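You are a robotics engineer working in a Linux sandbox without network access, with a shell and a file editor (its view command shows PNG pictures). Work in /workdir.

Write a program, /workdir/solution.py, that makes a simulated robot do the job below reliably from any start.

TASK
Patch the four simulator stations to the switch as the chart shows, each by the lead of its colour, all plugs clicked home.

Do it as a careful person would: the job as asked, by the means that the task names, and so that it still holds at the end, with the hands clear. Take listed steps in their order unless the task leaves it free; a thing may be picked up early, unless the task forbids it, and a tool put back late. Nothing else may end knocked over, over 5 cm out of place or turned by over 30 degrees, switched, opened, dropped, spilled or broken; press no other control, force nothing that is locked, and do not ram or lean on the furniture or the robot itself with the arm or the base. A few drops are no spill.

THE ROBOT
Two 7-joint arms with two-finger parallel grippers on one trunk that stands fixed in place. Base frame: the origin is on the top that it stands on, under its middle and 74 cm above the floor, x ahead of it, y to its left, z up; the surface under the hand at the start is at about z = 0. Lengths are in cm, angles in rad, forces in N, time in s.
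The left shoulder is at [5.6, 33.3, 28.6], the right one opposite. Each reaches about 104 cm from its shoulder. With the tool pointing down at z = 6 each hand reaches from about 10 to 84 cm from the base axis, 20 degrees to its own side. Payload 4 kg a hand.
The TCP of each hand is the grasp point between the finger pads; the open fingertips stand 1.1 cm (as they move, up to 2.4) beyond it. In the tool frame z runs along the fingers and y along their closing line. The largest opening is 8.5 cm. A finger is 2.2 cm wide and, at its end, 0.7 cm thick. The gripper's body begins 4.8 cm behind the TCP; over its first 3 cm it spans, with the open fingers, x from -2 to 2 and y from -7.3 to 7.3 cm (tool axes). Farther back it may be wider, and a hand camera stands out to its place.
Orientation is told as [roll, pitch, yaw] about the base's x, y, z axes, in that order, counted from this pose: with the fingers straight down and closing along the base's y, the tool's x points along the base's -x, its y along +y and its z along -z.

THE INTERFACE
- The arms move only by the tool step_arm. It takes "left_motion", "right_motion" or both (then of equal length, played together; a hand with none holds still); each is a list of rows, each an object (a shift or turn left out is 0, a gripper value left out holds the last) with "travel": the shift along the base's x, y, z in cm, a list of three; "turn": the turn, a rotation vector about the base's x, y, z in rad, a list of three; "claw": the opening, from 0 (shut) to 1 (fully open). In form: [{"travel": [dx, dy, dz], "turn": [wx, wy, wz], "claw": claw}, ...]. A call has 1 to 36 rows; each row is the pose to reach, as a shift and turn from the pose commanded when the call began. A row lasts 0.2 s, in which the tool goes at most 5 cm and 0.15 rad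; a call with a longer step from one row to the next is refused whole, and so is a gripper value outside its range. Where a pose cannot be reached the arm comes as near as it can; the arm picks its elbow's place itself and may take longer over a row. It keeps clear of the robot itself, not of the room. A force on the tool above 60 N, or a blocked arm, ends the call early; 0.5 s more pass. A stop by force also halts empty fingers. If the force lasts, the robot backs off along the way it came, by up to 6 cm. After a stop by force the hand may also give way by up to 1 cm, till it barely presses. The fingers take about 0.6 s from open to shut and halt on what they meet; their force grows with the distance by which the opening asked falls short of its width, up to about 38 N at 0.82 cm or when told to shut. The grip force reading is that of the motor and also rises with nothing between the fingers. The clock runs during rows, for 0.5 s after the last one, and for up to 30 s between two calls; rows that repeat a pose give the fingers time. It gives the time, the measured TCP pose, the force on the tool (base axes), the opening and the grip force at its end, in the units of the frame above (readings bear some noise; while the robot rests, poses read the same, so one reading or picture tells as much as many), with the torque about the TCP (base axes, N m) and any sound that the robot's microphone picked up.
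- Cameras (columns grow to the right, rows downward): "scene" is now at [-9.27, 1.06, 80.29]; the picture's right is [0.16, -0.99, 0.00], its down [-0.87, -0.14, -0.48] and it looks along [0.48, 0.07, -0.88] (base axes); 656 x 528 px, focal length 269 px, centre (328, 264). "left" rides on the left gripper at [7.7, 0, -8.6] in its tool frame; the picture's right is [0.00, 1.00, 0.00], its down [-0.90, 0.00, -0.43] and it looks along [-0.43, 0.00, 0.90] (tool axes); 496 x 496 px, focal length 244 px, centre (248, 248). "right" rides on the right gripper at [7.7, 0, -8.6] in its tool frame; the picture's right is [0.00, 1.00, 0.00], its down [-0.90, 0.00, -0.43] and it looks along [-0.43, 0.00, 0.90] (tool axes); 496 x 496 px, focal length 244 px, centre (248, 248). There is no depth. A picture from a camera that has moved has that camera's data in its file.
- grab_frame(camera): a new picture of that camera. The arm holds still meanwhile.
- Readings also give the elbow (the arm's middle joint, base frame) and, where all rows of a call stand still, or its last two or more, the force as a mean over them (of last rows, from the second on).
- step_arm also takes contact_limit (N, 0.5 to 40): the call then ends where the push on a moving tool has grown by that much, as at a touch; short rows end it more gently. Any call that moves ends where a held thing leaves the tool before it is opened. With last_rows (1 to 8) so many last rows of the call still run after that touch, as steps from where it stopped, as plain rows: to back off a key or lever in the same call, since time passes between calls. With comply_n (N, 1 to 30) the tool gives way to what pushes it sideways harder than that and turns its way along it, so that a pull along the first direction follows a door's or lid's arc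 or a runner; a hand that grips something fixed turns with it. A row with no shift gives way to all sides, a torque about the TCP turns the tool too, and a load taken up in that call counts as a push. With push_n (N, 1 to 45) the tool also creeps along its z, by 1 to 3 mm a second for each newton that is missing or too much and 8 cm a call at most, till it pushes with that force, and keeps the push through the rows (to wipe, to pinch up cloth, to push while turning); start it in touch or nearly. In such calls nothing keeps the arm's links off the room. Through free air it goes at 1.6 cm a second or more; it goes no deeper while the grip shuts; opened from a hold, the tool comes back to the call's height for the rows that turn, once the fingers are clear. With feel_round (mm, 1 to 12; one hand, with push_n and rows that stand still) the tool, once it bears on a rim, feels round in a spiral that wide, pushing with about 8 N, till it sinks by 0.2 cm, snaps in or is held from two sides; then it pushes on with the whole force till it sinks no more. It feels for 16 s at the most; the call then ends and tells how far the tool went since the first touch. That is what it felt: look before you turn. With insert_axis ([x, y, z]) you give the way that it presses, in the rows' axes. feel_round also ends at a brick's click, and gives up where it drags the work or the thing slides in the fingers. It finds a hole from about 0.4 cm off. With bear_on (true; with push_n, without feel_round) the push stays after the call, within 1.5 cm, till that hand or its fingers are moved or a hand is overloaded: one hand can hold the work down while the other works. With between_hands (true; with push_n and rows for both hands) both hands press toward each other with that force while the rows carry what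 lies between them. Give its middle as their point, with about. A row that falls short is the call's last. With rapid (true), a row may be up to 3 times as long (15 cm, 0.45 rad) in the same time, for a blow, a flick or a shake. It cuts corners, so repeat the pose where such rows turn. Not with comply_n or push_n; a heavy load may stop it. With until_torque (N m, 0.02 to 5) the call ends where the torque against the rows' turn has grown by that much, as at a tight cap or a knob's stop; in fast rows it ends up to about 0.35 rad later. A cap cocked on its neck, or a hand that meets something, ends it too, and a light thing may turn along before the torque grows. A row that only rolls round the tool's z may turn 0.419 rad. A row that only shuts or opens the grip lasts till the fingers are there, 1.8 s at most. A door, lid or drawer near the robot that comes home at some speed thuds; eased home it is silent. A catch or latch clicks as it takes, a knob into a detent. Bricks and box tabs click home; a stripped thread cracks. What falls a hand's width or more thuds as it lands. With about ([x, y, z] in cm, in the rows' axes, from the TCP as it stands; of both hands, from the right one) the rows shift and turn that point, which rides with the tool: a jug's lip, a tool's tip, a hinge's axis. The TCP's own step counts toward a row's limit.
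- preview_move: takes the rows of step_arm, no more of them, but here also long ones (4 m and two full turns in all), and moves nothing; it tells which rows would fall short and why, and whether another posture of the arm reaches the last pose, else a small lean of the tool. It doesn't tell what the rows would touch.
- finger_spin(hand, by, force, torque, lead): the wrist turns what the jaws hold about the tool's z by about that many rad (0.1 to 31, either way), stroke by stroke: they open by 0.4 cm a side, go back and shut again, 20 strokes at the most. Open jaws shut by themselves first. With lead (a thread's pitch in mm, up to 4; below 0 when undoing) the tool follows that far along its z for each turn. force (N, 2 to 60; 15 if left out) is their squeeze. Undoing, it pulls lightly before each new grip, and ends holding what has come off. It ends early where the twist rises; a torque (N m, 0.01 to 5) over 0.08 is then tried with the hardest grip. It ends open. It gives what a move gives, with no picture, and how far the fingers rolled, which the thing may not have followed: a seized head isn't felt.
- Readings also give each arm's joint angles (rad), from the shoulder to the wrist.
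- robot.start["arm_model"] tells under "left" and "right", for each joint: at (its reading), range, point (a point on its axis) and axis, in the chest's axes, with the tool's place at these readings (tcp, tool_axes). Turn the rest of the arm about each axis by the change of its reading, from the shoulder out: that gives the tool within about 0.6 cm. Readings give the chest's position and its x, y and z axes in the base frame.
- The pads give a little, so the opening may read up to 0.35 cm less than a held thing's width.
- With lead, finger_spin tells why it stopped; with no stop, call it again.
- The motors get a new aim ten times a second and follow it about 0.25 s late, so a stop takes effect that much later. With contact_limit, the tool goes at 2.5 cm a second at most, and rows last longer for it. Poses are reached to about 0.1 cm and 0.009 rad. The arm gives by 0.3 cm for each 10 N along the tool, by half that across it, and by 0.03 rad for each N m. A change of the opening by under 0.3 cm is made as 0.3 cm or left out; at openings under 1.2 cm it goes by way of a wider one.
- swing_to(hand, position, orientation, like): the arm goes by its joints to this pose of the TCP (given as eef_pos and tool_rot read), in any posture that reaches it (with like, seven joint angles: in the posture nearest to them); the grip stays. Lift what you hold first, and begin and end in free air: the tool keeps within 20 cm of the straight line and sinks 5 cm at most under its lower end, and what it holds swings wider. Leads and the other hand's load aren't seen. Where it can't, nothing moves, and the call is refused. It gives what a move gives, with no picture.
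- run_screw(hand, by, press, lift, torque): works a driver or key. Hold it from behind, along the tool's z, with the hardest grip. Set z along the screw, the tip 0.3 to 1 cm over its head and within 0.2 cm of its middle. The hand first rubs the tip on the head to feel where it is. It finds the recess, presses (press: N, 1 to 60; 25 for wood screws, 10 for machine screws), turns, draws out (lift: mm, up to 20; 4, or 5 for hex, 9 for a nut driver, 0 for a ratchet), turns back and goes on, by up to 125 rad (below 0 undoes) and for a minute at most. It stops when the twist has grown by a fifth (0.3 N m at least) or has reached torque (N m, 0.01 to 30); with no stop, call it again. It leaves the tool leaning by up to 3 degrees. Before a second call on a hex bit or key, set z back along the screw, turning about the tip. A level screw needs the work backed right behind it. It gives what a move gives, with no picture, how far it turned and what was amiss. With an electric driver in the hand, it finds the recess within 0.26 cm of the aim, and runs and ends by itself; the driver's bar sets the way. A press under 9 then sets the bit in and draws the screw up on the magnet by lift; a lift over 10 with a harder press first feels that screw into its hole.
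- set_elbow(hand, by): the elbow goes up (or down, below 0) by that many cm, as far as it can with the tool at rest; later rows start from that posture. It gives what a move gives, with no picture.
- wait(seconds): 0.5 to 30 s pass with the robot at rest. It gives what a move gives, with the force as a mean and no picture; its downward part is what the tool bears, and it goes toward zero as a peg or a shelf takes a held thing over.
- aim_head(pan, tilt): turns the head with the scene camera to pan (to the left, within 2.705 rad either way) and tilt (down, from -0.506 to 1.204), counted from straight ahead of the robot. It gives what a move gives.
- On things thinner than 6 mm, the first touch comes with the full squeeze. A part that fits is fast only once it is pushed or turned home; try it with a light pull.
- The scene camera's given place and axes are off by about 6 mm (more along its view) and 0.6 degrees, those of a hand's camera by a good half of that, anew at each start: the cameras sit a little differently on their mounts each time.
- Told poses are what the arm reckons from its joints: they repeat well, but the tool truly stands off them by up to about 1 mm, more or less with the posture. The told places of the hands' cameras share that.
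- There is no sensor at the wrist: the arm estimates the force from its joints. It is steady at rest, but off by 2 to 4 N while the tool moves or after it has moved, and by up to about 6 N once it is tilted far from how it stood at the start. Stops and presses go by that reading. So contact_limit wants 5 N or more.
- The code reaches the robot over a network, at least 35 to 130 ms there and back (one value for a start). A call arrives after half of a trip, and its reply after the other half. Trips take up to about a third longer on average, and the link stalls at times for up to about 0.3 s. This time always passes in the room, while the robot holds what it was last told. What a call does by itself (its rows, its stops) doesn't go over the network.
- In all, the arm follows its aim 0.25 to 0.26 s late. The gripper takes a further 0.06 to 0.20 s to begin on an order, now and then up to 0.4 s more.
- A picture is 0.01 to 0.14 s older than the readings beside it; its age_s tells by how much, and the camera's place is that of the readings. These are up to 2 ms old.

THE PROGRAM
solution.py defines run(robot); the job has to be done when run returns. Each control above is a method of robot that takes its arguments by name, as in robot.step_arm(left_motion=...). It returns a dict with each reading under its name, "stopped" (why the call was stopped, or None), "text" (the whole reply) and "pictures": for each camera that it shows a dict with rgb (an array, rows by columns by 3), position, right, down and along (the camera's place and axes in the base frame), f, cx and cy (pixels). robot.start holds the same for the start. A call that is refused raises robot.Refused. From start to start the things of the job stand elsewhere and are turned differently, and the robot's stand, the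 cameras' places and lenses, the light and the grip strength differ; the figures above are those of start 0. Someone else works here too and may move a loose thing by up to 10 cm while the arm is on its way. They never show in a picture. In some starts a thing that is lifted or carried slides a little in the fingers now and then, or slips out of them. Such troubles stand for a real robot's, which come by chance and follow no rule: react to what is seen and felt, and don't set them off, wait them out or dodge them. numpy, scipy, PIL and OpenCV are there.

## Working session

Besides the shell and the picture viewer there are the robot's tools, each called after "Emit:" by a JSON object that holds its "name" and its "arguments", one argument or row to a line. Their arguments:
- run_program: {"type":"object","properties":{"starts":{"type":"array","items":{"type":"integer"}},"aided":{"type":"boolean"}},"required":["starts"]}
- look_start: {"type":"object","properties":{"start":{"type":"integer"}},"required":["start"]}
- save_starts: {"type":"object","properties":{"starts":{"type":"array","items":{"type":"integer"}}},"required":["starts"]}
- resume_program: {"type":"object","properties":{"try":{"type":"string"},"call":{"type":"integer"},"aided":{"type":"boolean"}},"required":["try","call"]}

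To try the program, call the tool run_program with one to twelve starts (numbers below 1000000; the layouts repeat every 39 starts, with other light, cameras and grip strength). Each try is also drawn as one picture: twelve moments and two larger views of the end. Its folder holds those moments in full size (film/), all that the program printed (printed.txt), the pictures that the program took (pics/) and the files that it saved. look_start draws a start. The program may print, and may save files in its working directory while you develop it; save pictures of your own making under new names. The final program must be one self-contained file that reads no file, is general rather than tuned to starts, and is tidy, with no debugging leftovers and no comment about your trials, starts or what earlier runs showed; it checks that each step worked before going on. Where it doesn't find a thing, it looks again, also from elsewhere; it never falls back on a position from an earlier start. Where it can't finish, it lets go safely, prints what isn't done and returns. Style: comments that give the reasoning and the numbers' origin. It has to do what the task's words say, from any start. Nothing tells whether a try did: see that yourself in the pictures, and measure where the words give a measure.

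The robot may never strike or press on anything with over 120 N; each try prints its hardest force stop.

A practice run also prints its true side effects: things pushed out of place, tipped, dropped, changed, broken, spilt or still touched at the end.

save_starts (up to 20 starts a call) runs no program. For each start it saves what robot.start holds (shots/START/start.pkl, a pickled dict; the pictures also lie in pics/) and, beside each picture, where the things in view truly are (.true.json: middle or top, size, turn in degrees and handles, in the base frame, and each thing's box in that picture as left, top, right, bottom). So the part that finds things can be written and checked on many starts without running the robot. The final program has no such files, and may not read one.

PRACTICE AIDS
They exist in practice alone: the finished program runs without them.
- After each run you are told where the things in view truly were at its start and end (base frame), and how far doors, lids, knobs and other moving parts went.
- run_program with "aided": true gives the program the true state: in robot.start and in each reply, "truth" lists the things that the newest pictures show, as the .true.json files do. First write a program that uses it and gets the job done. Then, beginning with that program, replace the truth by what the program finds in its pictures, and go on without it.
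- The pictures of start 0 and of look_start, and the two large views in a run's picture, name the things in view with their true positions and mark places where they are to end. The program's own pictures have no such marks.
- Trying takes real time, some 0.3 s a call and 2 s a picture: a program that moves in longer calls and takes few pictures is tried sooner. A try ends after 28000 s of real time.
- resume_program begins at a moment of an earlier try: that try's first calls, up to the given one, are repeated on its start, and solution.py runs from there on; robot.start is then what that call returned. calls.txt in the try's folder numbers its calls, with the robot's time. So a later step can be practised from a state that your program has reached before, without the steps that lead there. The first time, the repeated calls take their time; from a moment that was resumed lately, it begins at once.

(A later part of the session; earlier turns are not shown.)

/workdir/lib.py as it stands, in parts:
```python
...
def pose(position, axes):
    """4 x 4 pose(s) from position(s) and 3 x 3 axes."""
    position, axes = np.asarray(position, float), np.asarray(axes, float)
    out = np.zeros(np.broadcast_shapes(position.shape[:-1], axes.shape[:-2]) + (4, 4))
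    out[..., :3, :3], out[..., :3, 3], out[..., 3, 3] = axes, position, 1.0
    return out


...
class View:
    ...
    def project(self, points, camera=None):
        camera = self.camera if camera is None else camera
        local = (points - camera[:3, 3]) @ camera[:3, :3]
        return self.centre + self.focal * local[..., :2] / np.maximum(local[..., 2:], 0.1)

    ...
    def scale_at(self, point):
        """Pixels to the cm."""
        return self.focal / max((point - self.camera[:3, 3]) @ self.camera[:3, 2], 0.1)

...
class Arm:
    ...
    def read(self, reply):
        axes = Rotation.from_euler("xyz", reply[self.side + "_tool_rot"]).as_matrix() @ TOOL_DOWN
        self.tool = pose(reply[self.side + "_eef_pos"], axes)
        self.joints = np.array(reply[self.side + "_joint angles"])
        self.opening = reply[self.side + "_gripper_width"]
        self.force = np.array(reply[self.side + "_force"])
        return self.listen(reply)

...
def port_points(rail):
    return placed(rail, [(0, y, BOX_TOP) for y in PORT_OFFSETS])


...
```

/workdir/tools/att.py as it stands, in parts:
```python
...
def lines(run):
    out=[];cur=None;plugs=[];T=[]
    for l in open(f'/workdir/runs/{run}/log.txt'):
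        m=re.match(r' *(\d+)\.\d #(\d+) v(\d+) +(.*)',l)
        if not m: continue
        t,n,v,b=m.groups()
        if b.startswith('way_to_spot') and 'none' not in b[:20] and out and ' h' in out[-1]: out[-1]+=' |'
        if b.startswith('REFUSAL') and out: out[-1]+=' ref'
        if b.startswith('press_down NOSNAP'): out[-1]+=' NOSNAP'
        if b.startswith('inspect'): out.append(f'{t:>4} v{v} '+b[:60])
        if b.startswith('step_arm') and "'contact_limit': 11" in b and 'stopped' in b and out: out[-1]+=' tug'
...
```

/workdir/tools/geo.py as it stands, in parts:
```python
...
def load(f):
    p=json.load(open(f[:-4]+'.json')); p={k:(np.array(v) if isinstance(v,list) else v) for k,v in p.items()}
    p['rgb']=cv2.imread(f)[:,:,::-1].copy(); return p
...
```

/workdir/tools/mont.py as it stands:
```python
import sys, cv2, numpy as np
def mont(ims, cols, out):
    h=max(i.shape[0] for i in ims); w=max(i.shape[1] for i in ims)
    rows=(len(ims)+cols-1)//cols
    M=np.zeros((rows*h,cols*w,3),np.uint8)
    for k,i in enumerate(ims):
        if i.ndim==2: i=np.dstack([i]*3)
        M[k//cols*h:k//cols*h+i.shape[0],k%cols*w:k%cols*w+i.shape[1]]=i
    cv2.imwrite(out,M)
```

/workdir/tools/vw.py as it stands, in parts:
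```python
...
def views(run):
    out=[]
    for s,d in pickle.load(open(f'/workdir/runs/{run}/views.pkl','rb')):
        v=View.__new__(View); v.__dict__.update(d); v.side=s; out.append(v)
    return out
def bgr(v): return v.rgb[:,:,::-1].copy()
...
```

```bash
cd /workdir; python tools/att.py 042_start103 | cut -c1-220; grep -n -E "heard|inspect|in_port|unfilled" runs/042_start103/log.txt | cut -c1-330
```

```text
== 042_start103 [41.85, 10.85]
  64 v15 red (-8,10) h-99 p-0 r0 T? r62 p2F w1.41 OK
 133 v23 red (-13,11) h-124 p-0 r90 T? l38 p5R
 161 v26 red (-13,11) h-124 p-0 r-0 T? l46 p5F w1.31 >p5R OK
 223 v34 yel (-7,2) h88 p0 r-0 T? l46/-0.13 p6F w1.44 OK
 317 v42 yel (-12,2) h122 p-0 r90 T? l-62 p0L w1.31 plug_in-touch
 388 v48 yel (-12,2) h121 p-6 r90 T? l62 p0L w1.31 plug_in-touch
 466 v54 yel (-12,2) h122 p-7 r90 T? l70 p0L w1.31 plug_in-touch
 527 v60 yel (-12,2) h124 p-9 r90 T? l70 p0L | (-12,2) h124 p-9 r90 T? l80 spot(-12,10) w1.28 lay_down-touch
 668 v73 yel (-14,0) h108 p-6 r90 T? l-62 p0L w1.28 est(-0.1,0.4,0.9) sweep est(0.1,0.3,0.9) OFFPORT
 808 v84 yel tug
 869 v92 yel (-14,1) h75 p0 r90 T? l62 p0L w1.41 CLASS
 971 v105 yel (-16,-5) h104 p3 r-4 T? l70 p0L | (-16,-5) h104 p3 r-4 T? l100 spot(-25,-4) w1.47 ASKEW
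1030 v110 yel (-16,-5) h105 p3 r-2 T? l70 p0L | (-16,-5) h105 p3 r-2 T? l100 spot(-25,-4) w1.44 laid
1085 v115 yel (-25,-4) h134 p-0 r0 T? r30 p0F
1118 v118 yel (-25,-4) h134 p-0 r-0 T? r30 p0F w1.41 OK
1198 v126 gre (-13,18) h-72 p-0 r0 T? r-62 p4F w1.41 OK
1270 v134 gre (-18,16) h-151 p-0 r90 T? r54 p7R w1.28 OK
1362 v142 pur (-21,9) h105 p-0 r-0 T? r46 p1F w1.41 OK
1425 v150 pur (-25,8) h-179 p-0 r90 T? r30 p8R w1.41 >p8F est(-0.4,0.1,0.6) OK
1517 v162 inspect filled [0, 1, 2, 4, 5, 6, 7, 8] latches 8 (1.6s)
19: 111.4 #60 v20     step_arm {} None ['heard: snap'] ['F[-0.4 -4.4 18.2] at[39.35 17.7   8.49] w1.41']
38: 207.7 #105 v31     step_arm {} None ['heard: snap'] ['F[-0.3 -1.7 14.3] at[41.61  1.55  9.  ] w1.31']
55: 283.7 #141 v39     step_arm {} None ['heard: snap'] ['F[-2.6  2.6 11.7] at[39.39 -1.72  9.03] w1.41']
185:1177.8 #480 v123     step_arm {} None ['heard: snap'] ['F[-3.7 -1.8 15.6] at[39.71 24.45  9.17] w1.41']
202:1240.5 #518 v131     step_arm {} None ['heard: snap'] ['F[-9.  -7.  36.3] at[39.3  10.97  8.63] w1.41']
219:1334.6 #558 v139     step_arm {} None ['heard: snap'] ['F[-1.4  0.  31.7] at[41.65 -9.9   8.52] w1.31']
236:1405.6 #592 v147     step_arm {} None ['heard: snap'] ['F[-0.5 -3.3 16.5] at[39.31 21.21  8.84] w1.41']
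255:1484.3 #625 v156     step_arm {} None ['heard: snap'] ['F[-5.8 -1.5 12. ] at[ 39.89 -13.13   9.27] w1.41']
259:1504.2 #637 v159 unfilled_share purple [ 41.89 -13.15] 0.11 (0.0s)
260:1504.2 #637 v159 unfilled_share purple [ 41.89 -13.15] 0.1 (0.0s)
261:1504.2 #637 v159 unfilled_share purple [ 41.89 -13.15] 0.11 (0.0s)
262:1504.2 #637 v159 in_port purple 8 [0.01 0.05 0.14] 0.20/0.11 T[] (0.1s)
263:1504.2 #637 v159 unfilled_share red [41.86  3.65] 0.13 (0.0s)
264:1504.2 #637 v159 unfilled_share red [41.86  3.65] 0.23 (0.0s)
265:1504.2 #637 v159 unfilled_share red [41.86  3.65] 0.19 (0.0s)
266:1504.2 #637 v159 in_port red 5 [-0.03  0.23  0.17] 0.24/0.11 T[] (0.1s)
267:1504.2 #637 v159 unfilled_share yellow [41.87 -1.95] 0.5 (0.0s)
268:1504.2 #637 v159 unfilled_share yellow [41.87 -1.95] 0.52 (0.0s)
269:1504.2 #637 v159 unfilled_share yellow [41.87 -1.95] 0.46 (0.0s)
270:1504.2 #637 v159 unfilled_share green [41.88 -7.55] 0.2 (0.0s)
271:1504.2 #637 v159 unfilled_share green [41.88 -7.55] 0.1 (0.0s)
272:1504.2 #637 v159 unfilled_share green [41.88 -7.55] 0.1 (0.0s)
273:1504.2 #637 v159 in_port green 7 [-0.02  0.02  0.11] 0.28/0.20 T[] (0.1s)
274:1517.7 #646 v162 unfilled_share yellow [41.83 24.45] 0.14 (0.0s)
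275:1517.7 #646 v162 unfilled_share yellow [41.83 24.45] 0.06 (0.0s)
276:1517.7 #646 v162 unfilled_share yellow [41.83 24.45] 0.11 (0.0s)
277:1517.7 #646 v162 in_port yellow 0 [-0.02 -0.02  0.17] 0.17/0.14 T[] (0.1s)
278:1517.7 #646 v162 unfilled_share purple [41.83 21.05] 0.09 (0.0s)
279:1517.7 #646 v162 unfilled_share purple [41.83 21.05] 0.03 (0.0s)
280:1517.7 #646 v162 unfilled_share purple [41.83 21.05] 0.06 (0.0s)
281:1517.7 #646 v162 in_port purple 1 [-0.01  0.03  0.15] 0.25/0.08 T[] (0.1s)
282:1517.7 #646 v162 unfilled_share red [41.84 17.65] 0.15 (0.0s)
283:1517.7 #646 v162 unfilled_share red [41.84 17.65] 0.09 (0.0s)
284:1517.7 #646 v162 unfilled_share red [41.84 17.65] 0.15 (0.0s)
285:1517.7 #646 v162 in_port red 2 [0.01 0.16 0.15] 0.18/0.07 T[] (0.1s)
286:1517.7 #646 v162 unfilled_share green [41.85 10.85] 0.11 (0.0s)
287:1517.7 #646 v162 unfilled_share green [41.85 10.85] 0.15 (0.0s)
288:1517.7 #646 v162 unfilled_share green [41.85 10.85] 0.19 (0.0s)
289:1517.7 #646 v162 in_port green 4 [-0.03 -0.13  0.33] 0.27/0.09 T[] (0.1s)
290:1517.7 #646 v162 inspect filled [0, 1, 2, 4, 5, 6, 7, 8] latches 8 (1.6s)
```

View /workdir/runs/042_start103/film.png

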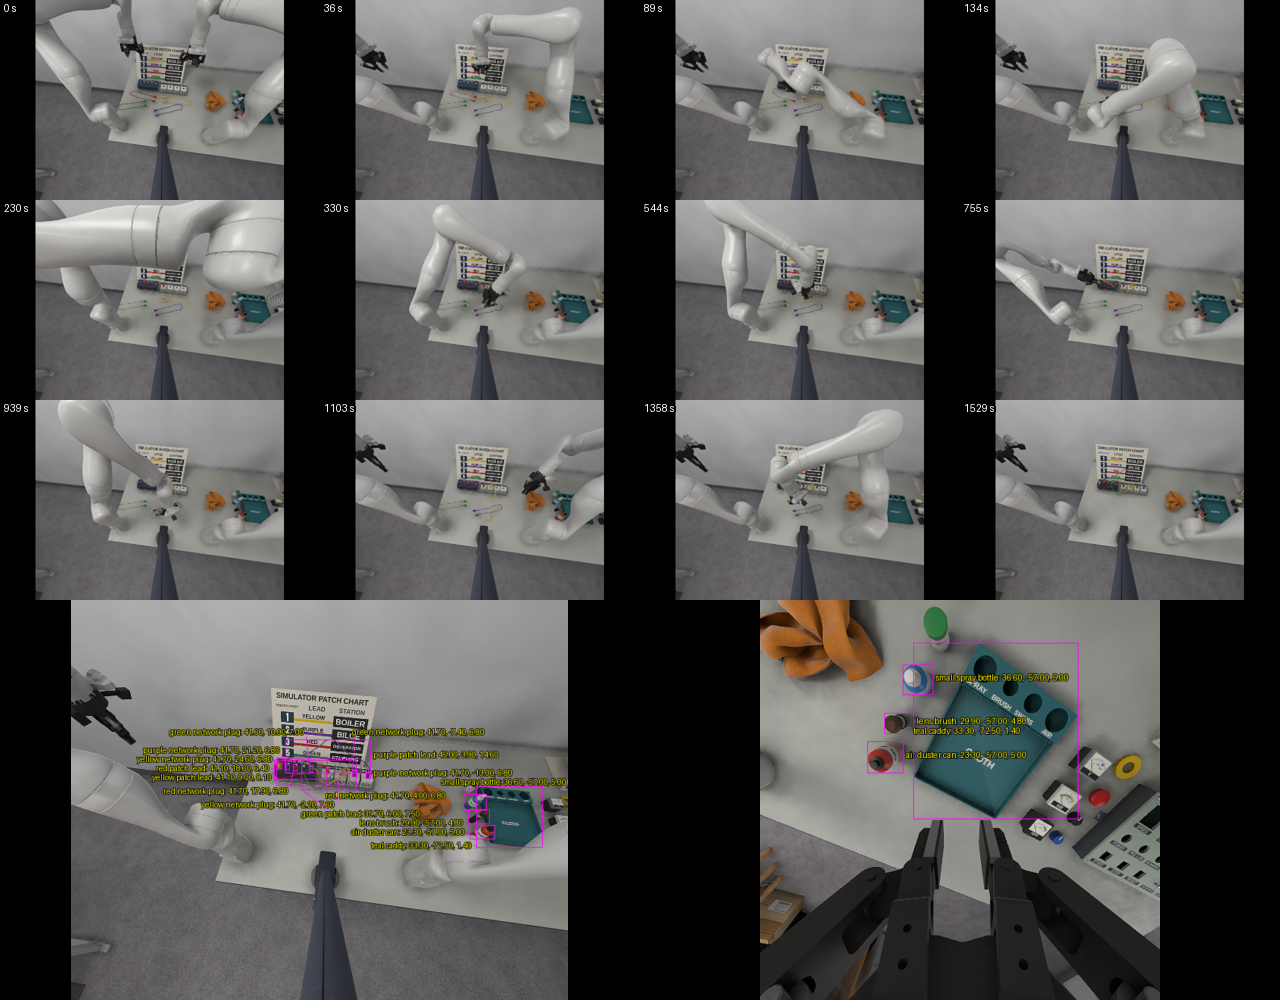

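```bash
cd /workdir; sed -n 48,135p runs/042_start103/log.txt | cut -c1-300; ls runs/042_start103; grep -c . runs/042_start103/calls.txt; grep -i -n "pop" runs/042_start103/*.txt | head
```

```text
 267.6 #132 v37 check_hold tip[-0.11  0.06  0.51] lean46.2 mis 0.07/0.03 at [34.68  2.99  9.04] T[] (0.1s)
 273.0 #134 v38 check_hold tip[ 0.01 -0.03  0.51] lean46.2 mis 0.08/0.03 at [37.77 -1.84  8.6 ] T[] (0.1s)
 279.4 #136 v38     step_arm {'push_n': 10, 'feel_round': 4, 'insert_axis': [0, 0, -1]} stopped in row 5 (left hand): it sank and bears again, or is held from two sides; the commanded pose is now the measured one ['the left tool went since the first touch: [-0.11, 0.02, -0.68]'] ['F[0.5 2.1 0.2] at[
 279.4 #136 v38     SEAT est [-0.07  0.02  0.53]
 279.4 #137 v39 check_hold tip[-0.   -0.05  0.51] lean46.2 mis 0.10/0.04 at [41.72 -1.79  7.31] T[] (0.1s)
 279.4 #137 v39 off_seat [-0.07  0.    0.52] F[0.5 2.1 0.2] (0.1s)
 279.4 #137 v39 finds_port True (0.1s)
 283.7 #141 v39     step_arm {} None ['heard: snap'] ['F[-2.6  2.6 11.7] at[39.39 -1.72  9.03] w1.41']
 284.7 #142 v39 press_down snap (0.0s)
 284.7 #142 v39 push_home DONE yellow 6 (0.2s)
 294.5 #146 v39 withdraw to [29.5  -1.62 17.98] (0.0s)
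 317.3 #155 v42 look_for yellow left ['[29.77  2.04  0.73] nose[-0.53  0.85 -0.  ] roll90'] T[] (2.2s)
 317.3 #155 v42 way_to_port left plug[30.  2.] port 0 lean -62 roll 0.00 cost 10.0 [-0.  1.] way[-0.55 -0.7  14.33] (6.1s)
 336.8 #159 v43 look_again [29.74  2.03  0.75] nose[-0.54  0.84  0.  ] roll90 mis 0.11/0.04 (0.8s)
 340.9 #161 v44 look_again [29.74  2.03  0.76] nose[-0.54  0.84  0.01] roll90 mis 0.11/0.06 (0.9s)
 344.6 #163 v44 grip w 1.31 tip[-0.03  0.    0.23] lean61.7 (1.7s)
 344.6 #164 v44 onward_route port 0 seat[-0.  1.] run 4.0 way[-0.57  0.   14.33] (0.1s)
 348.7 #166 v45 check_hold tip[-0.03  0.04  0.23] lean62.1 mis 0.12/0.09 at [29.43  2.56  9.13] T[] (0.1s)
 353.6 #167 v45     step_arm {'contact_limit': 15} stopped in row 5 (left hand): the force on the tool changed by as much as was asked; the commanded pose now lies on the row's line, as far along as the tool got [] ['F[ 2.4 -5.4 -5.9] at[30.6   0.57 20.2 ] w1.31']
 353.6 #167 v45 SETBACK in plug_in : the left arm was stopped in row 5 (left hand): the force on the tool changed by as much as was asked; the commanded pose now lies on the row's line, as far along as the tool got  mis 0.12/0.09
 374.9 #173 v45 withdraw to [20.44  1.01 16.58] (0.0s)
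 388.4 #181 v48 look_for yellow left ['[29.82  2.11  0.88] nose[-0.51  0.85 -0.1 ] roll90'] T[] (1.1s)
 388.4 #181 v48 way_to_port left plug[30.  2.] port 0 lean 62 roll -0.00 cost 11.7 [-0.  1.] way[-0.54 -0.7  14.34] (5.1s)
 417.1 #189 v49 look_again [29.82  2.14  0.81] nose[-0.55  0.83 -0.01] roll90 mis 0.16/0.02 (0.5s)
 420.9 #191 v50 look_again [29.79  2.14  0.83] nose[-0.54  0.84 -0.01] roll90 mis 0.15/0.03 (0.9s)
 424.4 #193 v50 grip w 1.31 tip[-0.06 -0.    0.26] lean62.0 (2.1s)
 424.4 #194 v50 onward_route port 0 seat[-0.  1.] run 4.0 way[-0.57  0.   14.34] (0.1s)
 428.5 #196 v51 check_hold tip[-0.07  0.03  0.26] lean62.0 mis 0.07/0.06 at [29.41  2.75  8.99] T[] (0.1s)
 433.7 #197 v51     step_arm {'contact_limit': 15} stopped in row 5 (left hand): the force on the tool changed by as much as was asked; the commanded pose now lies on the row's line, as far along as the tool got [] ['F[ 1.3 -6.5 -6.7] at[30.6   0.64 20.66] w1.31']
 433.7 #197 v51 SETBACK in plug_in : the left arm was stopped in row 5 (left hand): the force on the tool changed by as much as was asked; the commanded pose now lies on the row's line, as far along as the tool got  mis 0.07/0.06
 454.6 #203 v51 withdraw to [20.91  1.17 16.75] (0.0s)
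 466.6 #210 v54 look_for yellow left ['[29.96  2.18  0.99] nose[-0.53  0.84 -0.13] roll90'] T[] (1.8s)
 466.6 #210 v54 way_to_port left plug[30.  2.] port 0 lean 70 roll -0.00 cost 12.5 [-0.  1.] way[-0.56 -0.7  23.96] (0.8s)
 478.3 #214 v55 look_again [29.97  2.2   0.97] nose[-0.53  0.84 -0.13] roll90 mis 0.17/0.05 (0.6s)
 482.1 #216 v56 look_again [29.96  2.21  0.95] nose[-0.54  0.83 -0.13] roll90 mis 0.17/0.05 (0.8s)
 485.7 #218 v56 grip w 1.31 tip[ 0.09 -0.    0.02] lean69.8 (1.4s)
 485.7 #219 v56 onward_route port 0 seat[-0.  1.] run 4.0 way[-0.58 -0.7  23.95] (0.1s)
 489.8 #221 v57 check_hold tip[0.02 0.   0.01] lean69.8 mis 0.07/0.05 at [29.6   2.72  9.03] T[] (0.1s)
 495.0 #222 v57     step_arm {'contact_limit': 15} stopped in row 5 (left hand): the force on the tool changed by as much as was asked; the commanded pose now lies on the row's line, as far along as the tool got [] ['F[ 1.  -4.7 -6.3] at[30.52  1.38 20.74] w1.31']
 495.0 #222 v57 SETBACK in plug_in : the left arm was stopped in row 5 (left hand): the force on the tool changed by as much as was asked; the commanded pose now lies on the row's line, as far along as the tool got  mis 0.07/0.05
 514.2 #228 v57 withdraw to [24.21  1.83 16.82] (0.0s)
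 527.7 #236 v60 look_for yellow left ['[29.93  2.26  1.  ] nose[-0.55  0.82 -0.15] roll90'] T[] (1.7s)
 527.7 #236 v60 way_to_port left plug[30.  2.] port 0 lean 70 roll -0.00 cost 18.6 [-0.  1.] way[-0.58 -0.7  23.93] (4.0s)
 527.7 #236 v60 way_to_spot left plug[30.  2.] port None lean 80 roll -0.00 cost 8.1 [30.35 10.14  0.65] nose[-0.38  0.92  0.  ] roll0 way[-0.19  0.    0.  ] (6.8s)
 548.3 #240 v61 look_again [29.92  2.26  1.  ] nose[-0.55  0.82 -0.15] roll90 mis 0.17/0.03 (0.5s)
 552.0 #242 v62 look_again [29.92  2.26  0.98] nose[-0.56  0.82 -0.16] roll90 mis 0.17/0.03 (0.6s)
 555.5 #244 v62 grip w 1.28 tip[ 0.01 -0.   -0.12] lean79.9 (1.2s)
 562.0 #245 v62     step_arm {'contact_limit': 15} stopped in row 7 (left hand): the force on the tool changed by as much as was asked; the commanded pose now lies on the row's line, as far along as the tool got [] ['F[ 1.8 -5.4 -3.3] at[30.58  7.96 11.33] w1.28']
 562.0 #245 v62 SETBACK in lay_down : the left arm was stopped in row 7 (left hand): the force on the tool changed by as much as was asked; the commanded pose now lies on the row's line, as far along as the tool got  mis 0.17/0.03
 579.0 #251 v62 withdraw to [26.28  2.23 16.81] (0.0s)
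 594.2 #260 v65 look_for yellow left ['[29.96  2.2   1.07] nose[-0.56  0.82 -0.16] roll90'] T[] (1.6s)
 613.3 #271 v70 cord_line yellow n 41 [[31.2, 0.3, 1.4], [33.7, -2.5, 0.2], [36.1, -5.4, 0.4], [37.7, -9.0, 0.7], [39.4, -11.8, 0.5], [40.4, -15.5, 1.4], [41.9, -18.1, 3.7], [42.9, -16.6, 7.0], [42.6, -12.8, 7.6], [42.6, -9.0, 8.7], [41.0, -6.4, 11.0]] (3.1s)
 613.3 #271 v70 cord_line red n 13 [[41.7, 17.8, 9.7], [41.9, 20.9, 10.9], [42.0, 24.2, 8.8], [42.0, 27.0, 5.9]] (1.5s)
 613.3 #271 v70 cord_holds 86 (1.5s)
 613.3 #271 v70 pull [32.11 -0.76 -0.69] nose[ 0.63 -0.71 -0.3 ] roll0 lean 80 to [30.57 -7.58  2.65] (0.0s)
 657.4 #283 v70 withdraw to [22.15 -7.58 16.16] (0.0s)
 657.4 #283 v70 pull_cord pulled T[] (4.9s)
 668.2 #289 v73 look_for yellow left ['[27.95  0.32  1.05] nose[-0.31  0.94 -0.1 ] roll90'] T[] (1.5s)
 668.2 #289 v73 way_to_port left plug[28.  0.] port 0 lean -62 roll 0.00 cost 6.8 [-0.  1.] way[-0.31 -0.7  23.1 ] (3.6s)
 681.9 #293 v74 look_again [27.95  0.31  1.07] nose[-0.32  0.94 -0.09] roll92 mis 0.14/0.07 (0.7s)
 685.8 #295 v75 look_again [27.96  0.36  0.92] nose[-0.33  0.94 -0.01] roll90 mis 0.13/0.11 (0.8s)
 689.6 #297 v75 grip w 1.28 tip[-0.01  0.    0.26] lean62.4 (1.6s)
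 689.6 #298 v75 onward_route port 0 seat[-0.  1.] run 4.0 way[-0.33 -0.7  13.88] (0.1s)
 693.6 #300 v76 check_hold tip[-0.02  0.06  0.23] lean62.5 mis 0.14/0.13 at [27.83  0.96  9.14] T[] (0.1s)
 713.8 #303 v77 check_hold tip[-0.    0.04  0.28] lean62.6 mis 0.21/0.20 at [37.64 24.6   8.52] T[] (0.1s)
 732.7 #305 v77     step_arm {'push_n': 10, 'feel_round': 4, 'insert_axis': [0, 0, -1]} stopped in row 5 (left hand): it sank and bears again, or is held from two sides; the commanded pose is now the measured one ['the left tool went since the first touch: [-0.13, 0.52, -0.52]'] ['F[0.3 1.7 0.7] at[
 732.7 #305 v77     SEAT est [-0.1   0.41  0.88]
 732.7 #306 v78 check_hold tip[0.01 0.03 0.31] lean62.7 mis 0.20/0.19 at [41.58 24.97  7.69] T[] (0.1s)
 732.7 #306 v78 off_seat [-0.12  0.38  0.9 ] F[0.3 1.7 0.7] (0.1s)
 738.8 #308 v78     step_arm {'contact_limit': 14} stopped in row 7 (left hand): the force on the tool changed by as much as was asked; the commanded pose now lies on the row's line, as far along as the tool got [] ['F[-1.7  3.6  1.8] at[41.59 27.32  9.33] w1.28']
 738.8 #309 v79 check_hold tip[0.02 0.04 0.33] lean62.8 mis 0.19/0.18 at [41.66 24.85  7.61] T[] (0.1s)
 738.8 #309 v79 off_seat [-0.01  0.23  0.82] F[-1.7  3.6  1.8] (0.1s)
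 740.2 #310 v79 finds_port False (0.2s)
 744.2 #313 v79 sweep_port SWEPT [ 0.08 -0.01  1.5 ] F[-0.8  1.6  0.4] (0.0s)
 755.1 #314 v79     step_arm {'push_n': 10, 'feel_round': 4, 'insert_axis': [0, 0, -1]} stopped in row 5 (left hand): it sank and bears again, or is held from two sides; the commanded pose is now the measured one ['the left tool went since the first touch: [0.07, 0.31, -0.42]'] ['F[-1.3  1.7  1.6] a
 755.1 #314 v79     SEAT est [0.1  0.28 0.88]
 755.1 #315 v80 check_hold tip[0.03 0.04 0.35] lean62.9 mis 0.20/0.19 at [41.76 24.87  7.68] T[] (0.1s)
 755.1 #315 v80 off_seat [0.1  0.27 0.89] F[-1.3  1.7  1.6] (0.1s)
 759.8 #317 v80     step_arm {'contact_limit': 14} stopped in row 7 (left hand): the force on the tool changed by as much as was asked; the commanded pose now lies on the row's line, as far along as the tool got [] ['F[-1.7  5.   0.9] at[41.59 27.32  9.33] w1.31']
 759.8 #318 v81 check_hold tip[0.04 0.06 0.36] lean63.1 mis 0.18/0.17 at [41.69 24.82  7.63] T[] (0.1s)
 759.8 #318 v81 off_seat [0.03 0.2  0.84] F[-1.7  5.   0.9] (0.1s)
 761.2 #319 v81 finds_port False (0.2s)
 761.2 #319 v81 SETBACK in push_home : the yellow plug has missed its port  mis 0.18/0.17
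 799.2 #326 v81 withdraw to [23.04 -0.67 16.91] (0.0s)
 808.9 #332 v84 look_for yellow left ['[28.12  0.31  0.67] nose[0.21 0.98 0.  ] roll90'] T[] (2.0s)
 825.4 #343 v89 cord_line yellow n 41 [[27.6, -1.9, 0.7], [28.9, -5.5, 1.9], [30.5, -8.3, 4.0], [33.5, -10.6, 4.6], [35.9, -7.9, 4.1], [36.6, -6.6, 1.0], [36.3, -6.5, 2.1], [35.3, -8.4, 4.9], [32.5, -10.4, 4.8], [29.9, -7.6, 3.6], [28.1, -4.4, 2.2]] (2.0s)
 825.4 #343 v89 cord_line red n 1 [[41.7, 17.8, 9.7]] (0.3s)
 825.4 #343 v89 cord_holds 56 (0.3s)
calls.txt
film
film.png
joints.pkl
log.txt
pics
printed.txt
solution.py
stuck.pkl
views.pkl
650
```

```bash
cd /workdir/tools; cat sv.py; cat vw.py; python sv.py '042_start103:156,157,158' 3 1; sed -n 1,12p ../runs/042_start103/calls.txt | cut -c1-200
```

```text
# sv.py RUN 'idx list (1-based as in the log: vN = picture N)' cols scale [crop x0,y0,x1,y1]
from vw import *
ims=[]
cols=int(sys.argv[2]); k=float(sys.argv[3]); crop=eval(sys.argv[4]) if len(sys.argv)>4 else (0,0,496,496)
for item in sys.argv[1].split(';'):
    run,idx=item.split(':'); V=views(run)
    for i in eval('['+idx+']'):
        im=bgr(V[i-1 if i>0 else i])[crop[1]:crop[3],crop[0]:crop[2]]
        im=cv2.resize(im,None,fx=k,fy=k,interpolation=cv2.INTER_AREA if k<1 else cv2.INTER_CUBIC); cv2.putText(im,f'{run[9:]}:{i}',(3,14),0,.5,(0,0,255),2); ims.append(im)
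mont(ims,cols,'/workdir/v/a.png')
import sys,pickle,glob; sys.path.insert(0,'/workdir'); sys.path.insert(0,'/workdir/tools')
from lib import *
from mont import mont
np.set_printoptions(precision=2,suppress=True,linewidth=200)
def views(run):
    out=[]
    for s,d in pickle.load(open(f'/workdir/runs/{run}/views.pkl','rb')):
        v=View.__new__(View); v.__dict__.update(d); v.side=s; out.append(v)
    return out
def bgr(v): return v.rgb[:,:,::-1].copy()
def edge(im,mask,col=(0,255,0)):
    c,_=cv2.findContours(mask.astype(np.uint8),cv2.RETR_LIST,cv2.CHAIN_APPROX_NONE); cv2.drawContours(im,c,-1,col,1); return im
def calibrated(run,s,idx):
    st=pickle.load(open(f'/workdir/shots/{s%39}/start.pkl','rb'))
    rail=glimpse_rail(View(st['pictures']['scene'])); V=views(run); vs=[V[i] for i in idx]
    for v in vs: v.camera=v.told
    m,r=calibrate(vs[:3],align_rail(vs[0],rail))
    for v in vs: v.camera=v.told@m
    return st,r,vs
1 1.2 s step_arm
2 2.5 s step_arm
3 5.4 s swing_to
4 8.3 s swing_to
5 10.5 s swing_to
6 10.6 s grab_frame
7 13.3 s swing_to
8 13.4 s grab_frame
9 17.1 s swing_to
10 17.2 s grab_frame
11 19.6 s swing_to
12 19.7 s grab_frame
```

```bash
cd /workdir/tools; cat > crop_port.py <<'EOF'
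# crop_port.py RUN port idxs : crops of a port in given views
from vw import *
import re
run=sys.argv[1]; port=int(sys.argv[2]); V=views(run); L=open(f'/workdir/runs/{run}/log.txt').read()
m=re.search(r'survey \w+ \[\s*([\d.]+)\s+([\d.]+)',L); rail=pose([float(m.group(1)),float(m.group(2)),0],np.eye(3))
p=port_points(rail)[port]+1.2*Z; ims=[]
idx=eval(sys.argv[3]) if len(sys.argv)>3 else range(1,len(V)+1)
for i in idx:
    v=V[i-1]; c=v.project(p); k=v.scale_at(p)
    if not (0<c[0]<496 and 0<c[1]<496) or k<6: continue
    up=v.project(p+Z)-c; 
    r=int(4*k); im=cv2.getRectSubPix(bgr(v),(2*r,2*r),tuple(map(float,c))); im=cv2.resize(im,(150,150),interpolation=cv2.INTER_CUBIC)
    cv2.putText(im,str(i),(3,14),0,.5,(0,0,255),2); ims.append(im)
mont(ims,8,'/workdir/v/a.png'); print(len(ims))
EOF
python crop_port.py 042_start103 6 'range(39,163)'
```

```text
93
```

View /workdir/v/a.png

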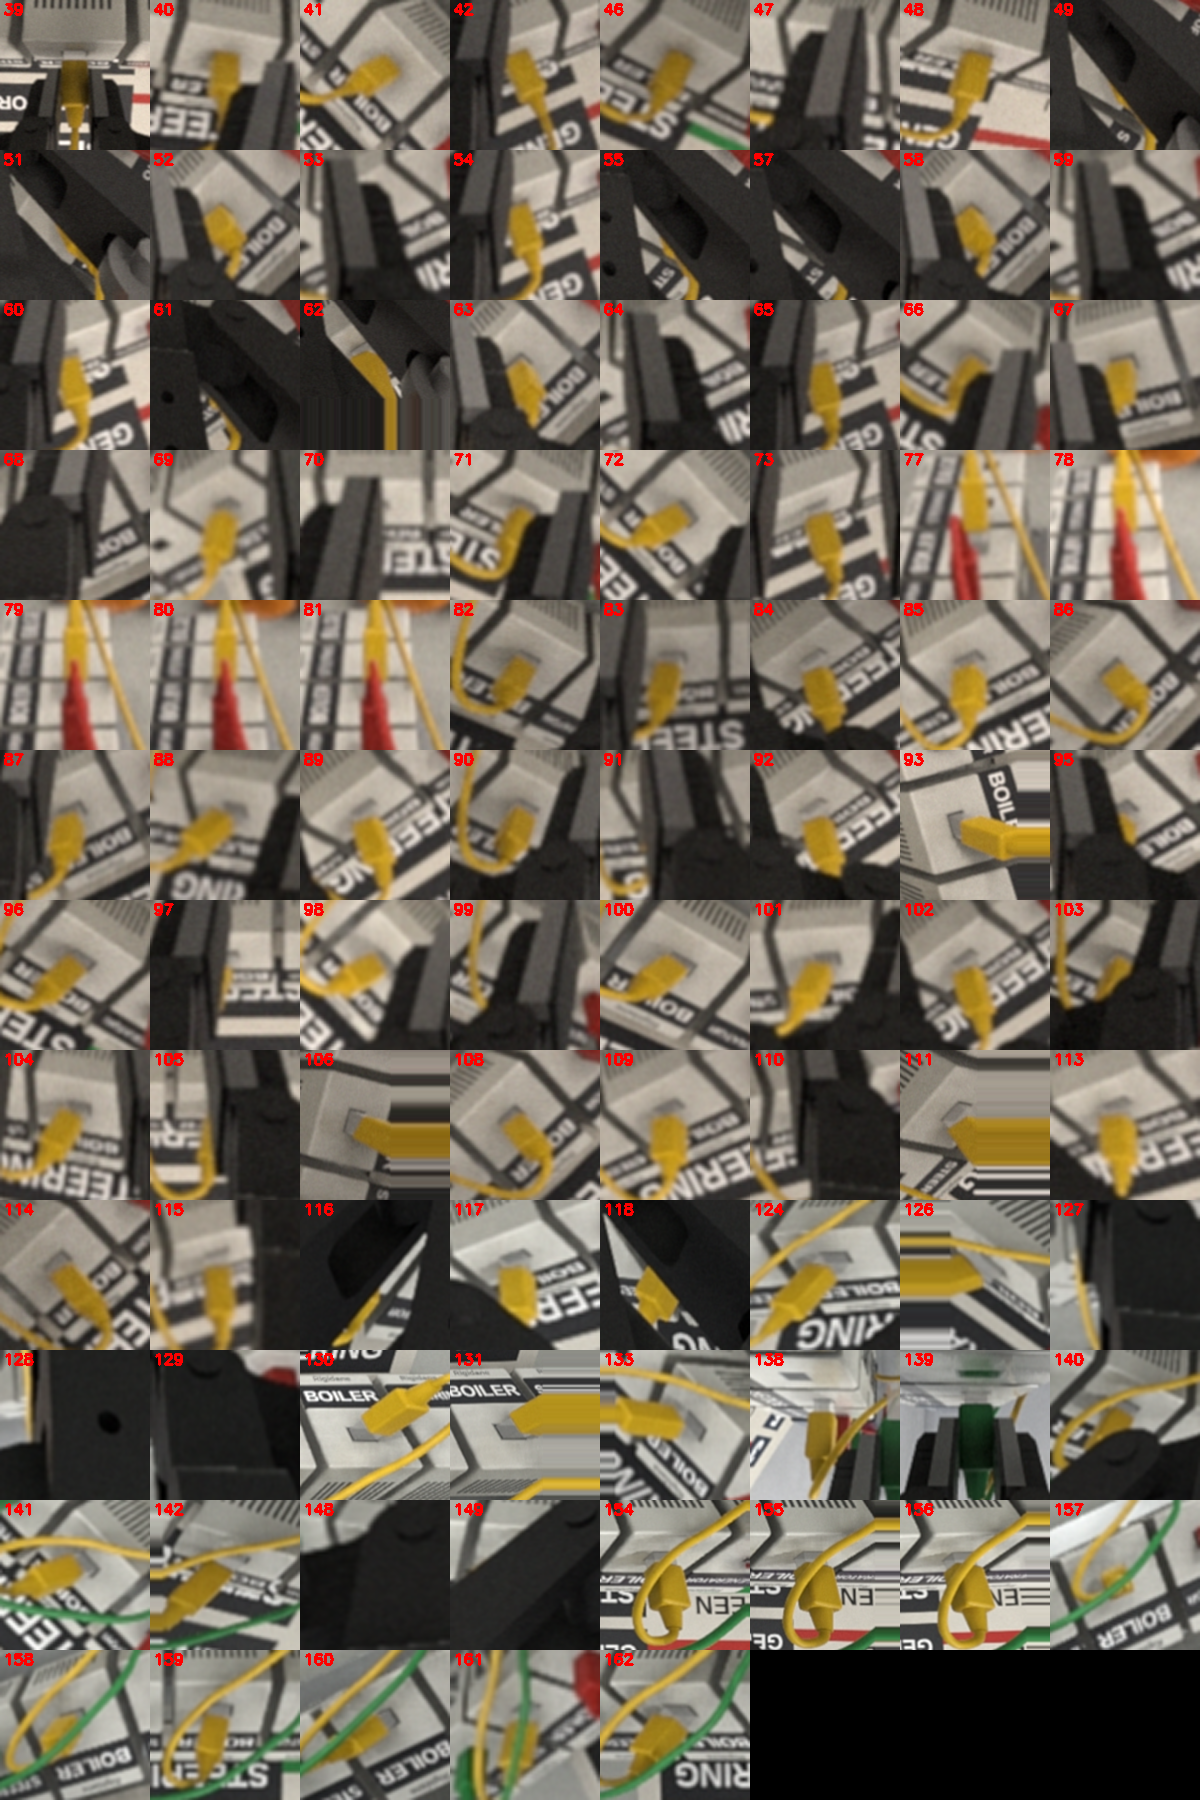

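```bash
cd /workdir/tools; cat > risen.py <<'EOF'
# time course of the height of plugs that were reported seated (aided runs)
from vw import *
import re,os
from multiprocessing import Pool
def one(d):
    run=os.path.basename(d)
    try: L=open(d+'/log.txt').read(); V=pickle.load(open(d+'/views.pkl','rb'))
    except Exception: return ''
    m=re.search(r'survey \w+ \[\s*([\d.]+)\s+([\d.]+)',L)
    if not m: return ''
    rail=pose([float(m.group(1)),float(m.group(2)),0],np.eye(3)); out=[]
    pops=[int(x) for x in re.findall(r'#\d+ v(\d+) .*heard:[^\]]*pop',L)]
    for m in re.finditer(r'#(\d+) v(\d+) push_home DONE (\w+) (\d)',L):
        v0,c,p=int(m.group(2)),m.group(3),int(m.group(4)); P=port_points(rail)[p]; seq=[]
        for i,(s,v) in enumerate(V[v0:],v0+1):
            for t in v.get('truth') or []:
                if t['name'].startswith(c) and np.linalg.norm(np.array(t['centre'][:2])-P[:2])<1.0 and t['centre'][2]>6:
                    e=(t['centre'][2],t['tilt'])
                    if not seq or seq[-1][1:]!=e: seq.append((i,*e))
        if seq and max(e[1] for e in seq)>6.92: out.append(f'{run} {c} {p} at v{v0} pops{pops} {seq[:14]}')
    return '\n'.join(out)
if __name__=='__main__':
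    ds=[d for d in sorted(glob.glob('/workdir/runs/0*')) if 25<=int(os.path.basename(d)[:3])<=40]
    with Pool(4) as P:
        for r in P.imap(one,ds):
            if r: print(r)
EOF
nproc; time python risen.py | cut -c1-300
```

```text
2
033_start16 yellow 0 at v48 pops[170] [(49, 6.8, 2), (68, 6.8, 4), (69, 6.8, 3), (70, 7.4, 8), (113, 7.5, 7), (132, 7.5, 5), (210, 7.3, 3), (215, 7.3, 8)]
033_start16 green 4 at v113 pops[170] [(114, 7.0, 4), (125, 7.0, 5)]
033_start20 yellow 6 at v69 pops[211] [(70, 6.8, 1), (80, 6.8, 0), (172, 6.9, 4), (178, 7.0, 6), (183, 7.0, 5), (184, 7.0, 6), (206, 7.3, 9), (231, 6.8, 1)]
033_start33 red 2 at v23 pops[178] [(24, 6.8, 2), (32, 6.8, 1), (105, 7.1, 4), (110, 7.1, 3), (112, 7.1, 1), (130, 7.5, 17), (140, 7.5, 16), (178, 7.5, 15)]
033_start7 green 4 at v65 pops[] [(66, 7.0, 3), (72, 7.0, 4), (79, 7.0, 5)]
033_start8 yellow 6 at v48 pops[196] [(49, 6.8, 1), (109, 6.8, 0), (158, 6.9, 4), (172, 7.0, 5), (177, 7.0, 4), (182, 7.0, 5), (183, 7.4, 10), (196, 7.4, 11), (211, 6.8, 1)]
035_start14 yellow 6 at v89 pops[] [(90, 6.8, 1), (96, 6.9, 4), (102, 7.0, 5), (113, 7.0, 6), (118, 7.0, 8), (119, 7.1, 7), (124, 7.0, 9), (125, 7.1, 7), (140, 7.1, 6)]
035_start15 yellow 6 at v53 pops[93] [(54, 6.8, 1), (71, 6.9, 4), (77, 7.0, 6), (82, 7.0, 7), (87, 7.0, 10), (88, 7.4, 11), (93, 7.4, 15)]
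035_start19 purple 8 at v82 pops[] [(83, 6.8, 1), (112, 7.0, 4), (122, 7.0, 3), (123, 7.0, 2), (125, 7.0, 5), (133, 7.0, 4), (135, 7.0, 3), (136, 7.0, 1)]
035_start19 purple 1 at v93 pops[] [(94, 6.8, 1), (112, 7.0, 5), (122, 7.0, 4), (125, 7.1, 6), (135, 7.1, 5), (136, 7.1, 4), (152, 7.1, 5)]
035_start33 red 2 at v24 pops[] [(25, 6.8, 1), (50, 6.8, 0), (124, 6.8, 6), (125, 6.8, 2), (153, 6.8, 3), (154, 6.8, 2), (161, 6.8, 5), (162, 6.8, 4), (169, 6.8, 0), (170, 6.8, 2), (185, 6.8, 3), (186, 6.8, 1), (193, 6.9, 9), (194, 6.9, 4)]
037_start11 purple 1 at v116 pops[122] [(117, 6.8, 2), (142, 8.1, 14), (150, 7.4, 5), (151, 6.8, 1)]
037_start23 purple 1 at v121 pops[132] [(122, 6.8, 1), (133, 8.0, 50)]
037_start25 yellow 6 at v55 pops[] [(56, 6.8, 1), (73, 6.9, 4), (83, 6.9, 5), (84, 7.0, 5), (94, 7.0, 4), (104, 7.0, 3)]
037_start26 purple 1 at v134 pops[] [(135, 6.8, 1), (146, 7.0, 4)]
037_start29 red 2 at v39 pops[39] [(61, 7.2, 1), (62, 6.8, 1)]
040_start53 yellow 6 at v52 pops[94] [(53, 6.8, 1), (67, 6.9, 4), (77, 6.9, 6), (82, 6.9, 8), (83, 7.0, 8), (88, 7.0, 9), (89, 7.4, 12), (94, 7.4, 14), (111, 8.5, 161), (126, 7.7, 6), (127, 7.3, 1), (128, 6.8, 1), (161, 6.8, 2)]
040_start70 red 2 at v24 pops[42] [(25, 6.8, 1), (43, 7.0, 1), (111, 6.9, 1), (115, 6.9, 0), (147, 6.8, 2), (152, 6.8, 1), (157, 6.8, 2), (162, 6.8, 1)]
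040_start70 red 5 at v42 pops[42] [(57, 7.7, 11), (58, 7.6, 12)]
real	0m5.411s
user	0m1.895s
sys	0m5.113s
```

```bash
cd /workdir/tools; for s in 103 122 129; do grep -E "DONE green 4" -B8 ../runs/042_start$s/log.txt | grep -E "snap|off_seat|DONE|SEAT" | cut -c1-200;  grep -E "inspect filled" ../runs/042_start$s/log.txt; done; cat > crop2.py <<'EOF'
# crop2.py 'run:port:idxs;...' cols size radius
from vw import *
import re
ims=[]; S=int(sys.argv[3]); R=float(sys.argv[4])
for item in sys.argv[1].split(';'):
    run,port,idx=item.split(':'); V=views(run); L=open(f'/workdir/runs/{run}/log.txt').read()
    m=re.search(r'survey \w+ \[\s*([\d.]+)\s+([\d.]+)',L); rail=pose([float(m.group(1)),float(m.group(2)),0],np.eye(3))
    p=port_points(rail)[int(port)]+0.8*Z
    for i in eval('['+idx+']'):
        v=V[i-1 if i>0 else i]; c=v.project(p); k=v.scale_at(p)
        r=int(R*k); im=cv2.getRectSubPix(bgr(v),(2*r,2*r),tuple(map(float,c))); im=cv2.resize(im,(S,S),interpolation=cv2.INTER_CUBIC)
        cv2.putText(im,f'{run[9:]}:{i}',(3,14),0,.5,(0,0,255),2); ims.append(im)
mont(ims,int(sys.argv[2]),'/workdir/v/a.png')
EOF
for s in 103 122 129; do grep -E "DONE green 4" ../runs/042_start$s/log.txt; done
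```

```text
1230.0 #507 v130     SEAT est [0.04 0.05 0.81]
1230.0 #508 v131 off_seat [0.06 0.08 0.83] F[-0.1  1.3  3.1] (0.1s)
1240.5 #518 v131     step_arm {} None ['heard: snap'] ['F[-9.  -7.  36.3] at[39.3  10.97  8.63] w1.41']
1241.6 #519 v131 press_down snap (0.0s)
1241.6 #519 v131 push_home DONE green 4 (0.2s)
1517.7 #646 v162 inspect filled [0, 1, 2, 4, 5, 6, 7, 8] latches 8 (1.6s)
 626.9 #269 v69     SEAT est [-0.04 -0.01  0.53]
 626.9 #270 v70 off_seat [-0.03 -0.02  0.58] F[ 2.2 -3.1  0. ] (0.1s)
 631.9 #275 v70     step_arm {} None ['heard: snap'] ['F[-0.8 -6.  13.2] at[34.21 10.98  8.17] w1.40']
 632.8 #276 v70 press_down snap (0.0s)
 632.8 #276 v70 push_home DONE green 4 (0.3s)
1192.0 #517 v126 inspect filled [0, 1, 2, 4, 5, 6, 7, 8] latches 8 (2.1s)
 101.5 #52 v19     SEAT est [-0.14 -0.1   0.5 ]
 101.5 #53 v20 off_seat [-0.14 -0.1   0.51] F[-0.3  3.6  2.8] (0.1s)
 106.7 #58 v20     step_arm {} None ['heard: snap'] ['F[-0.6  0.  14.6] at[39.26 10.89  8.31] w1.40']
 107.6 #59 v20 press_down snap (0.0s)
 107.6 #59 v20 push_home DONE green 4 (0.2s)
1187.6 #537 v122 inspect filled [0, 1, 2, 4, 5, 6, 7, 8] latches 8 (2.1s)
1241.6 #519 v131 push_home DONE green 4 (0.2s)
 632.8 #276 v70 push_home DONE green 4 (0.3s)
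 107.6 #59 v20 push_home DONE green 4 (0.2s)
```

```bash
cd /workdir/tools; python crop2.py '042_start103:4:129,130,131,-3,-2,-1;042_start122:4:69,70,72,-3,-2,-1;042_start129:4:19,20,22,-3,-2,-1' 6 220 3; grep -h "in_port" ../runs/042_start*/log.txt | awk '{print $5,$6,$7,$8,$9,$10,$11}' | sort -k2,2 | cut -c1-50 | column -c 200
```

```text
bash: column: command not found
```

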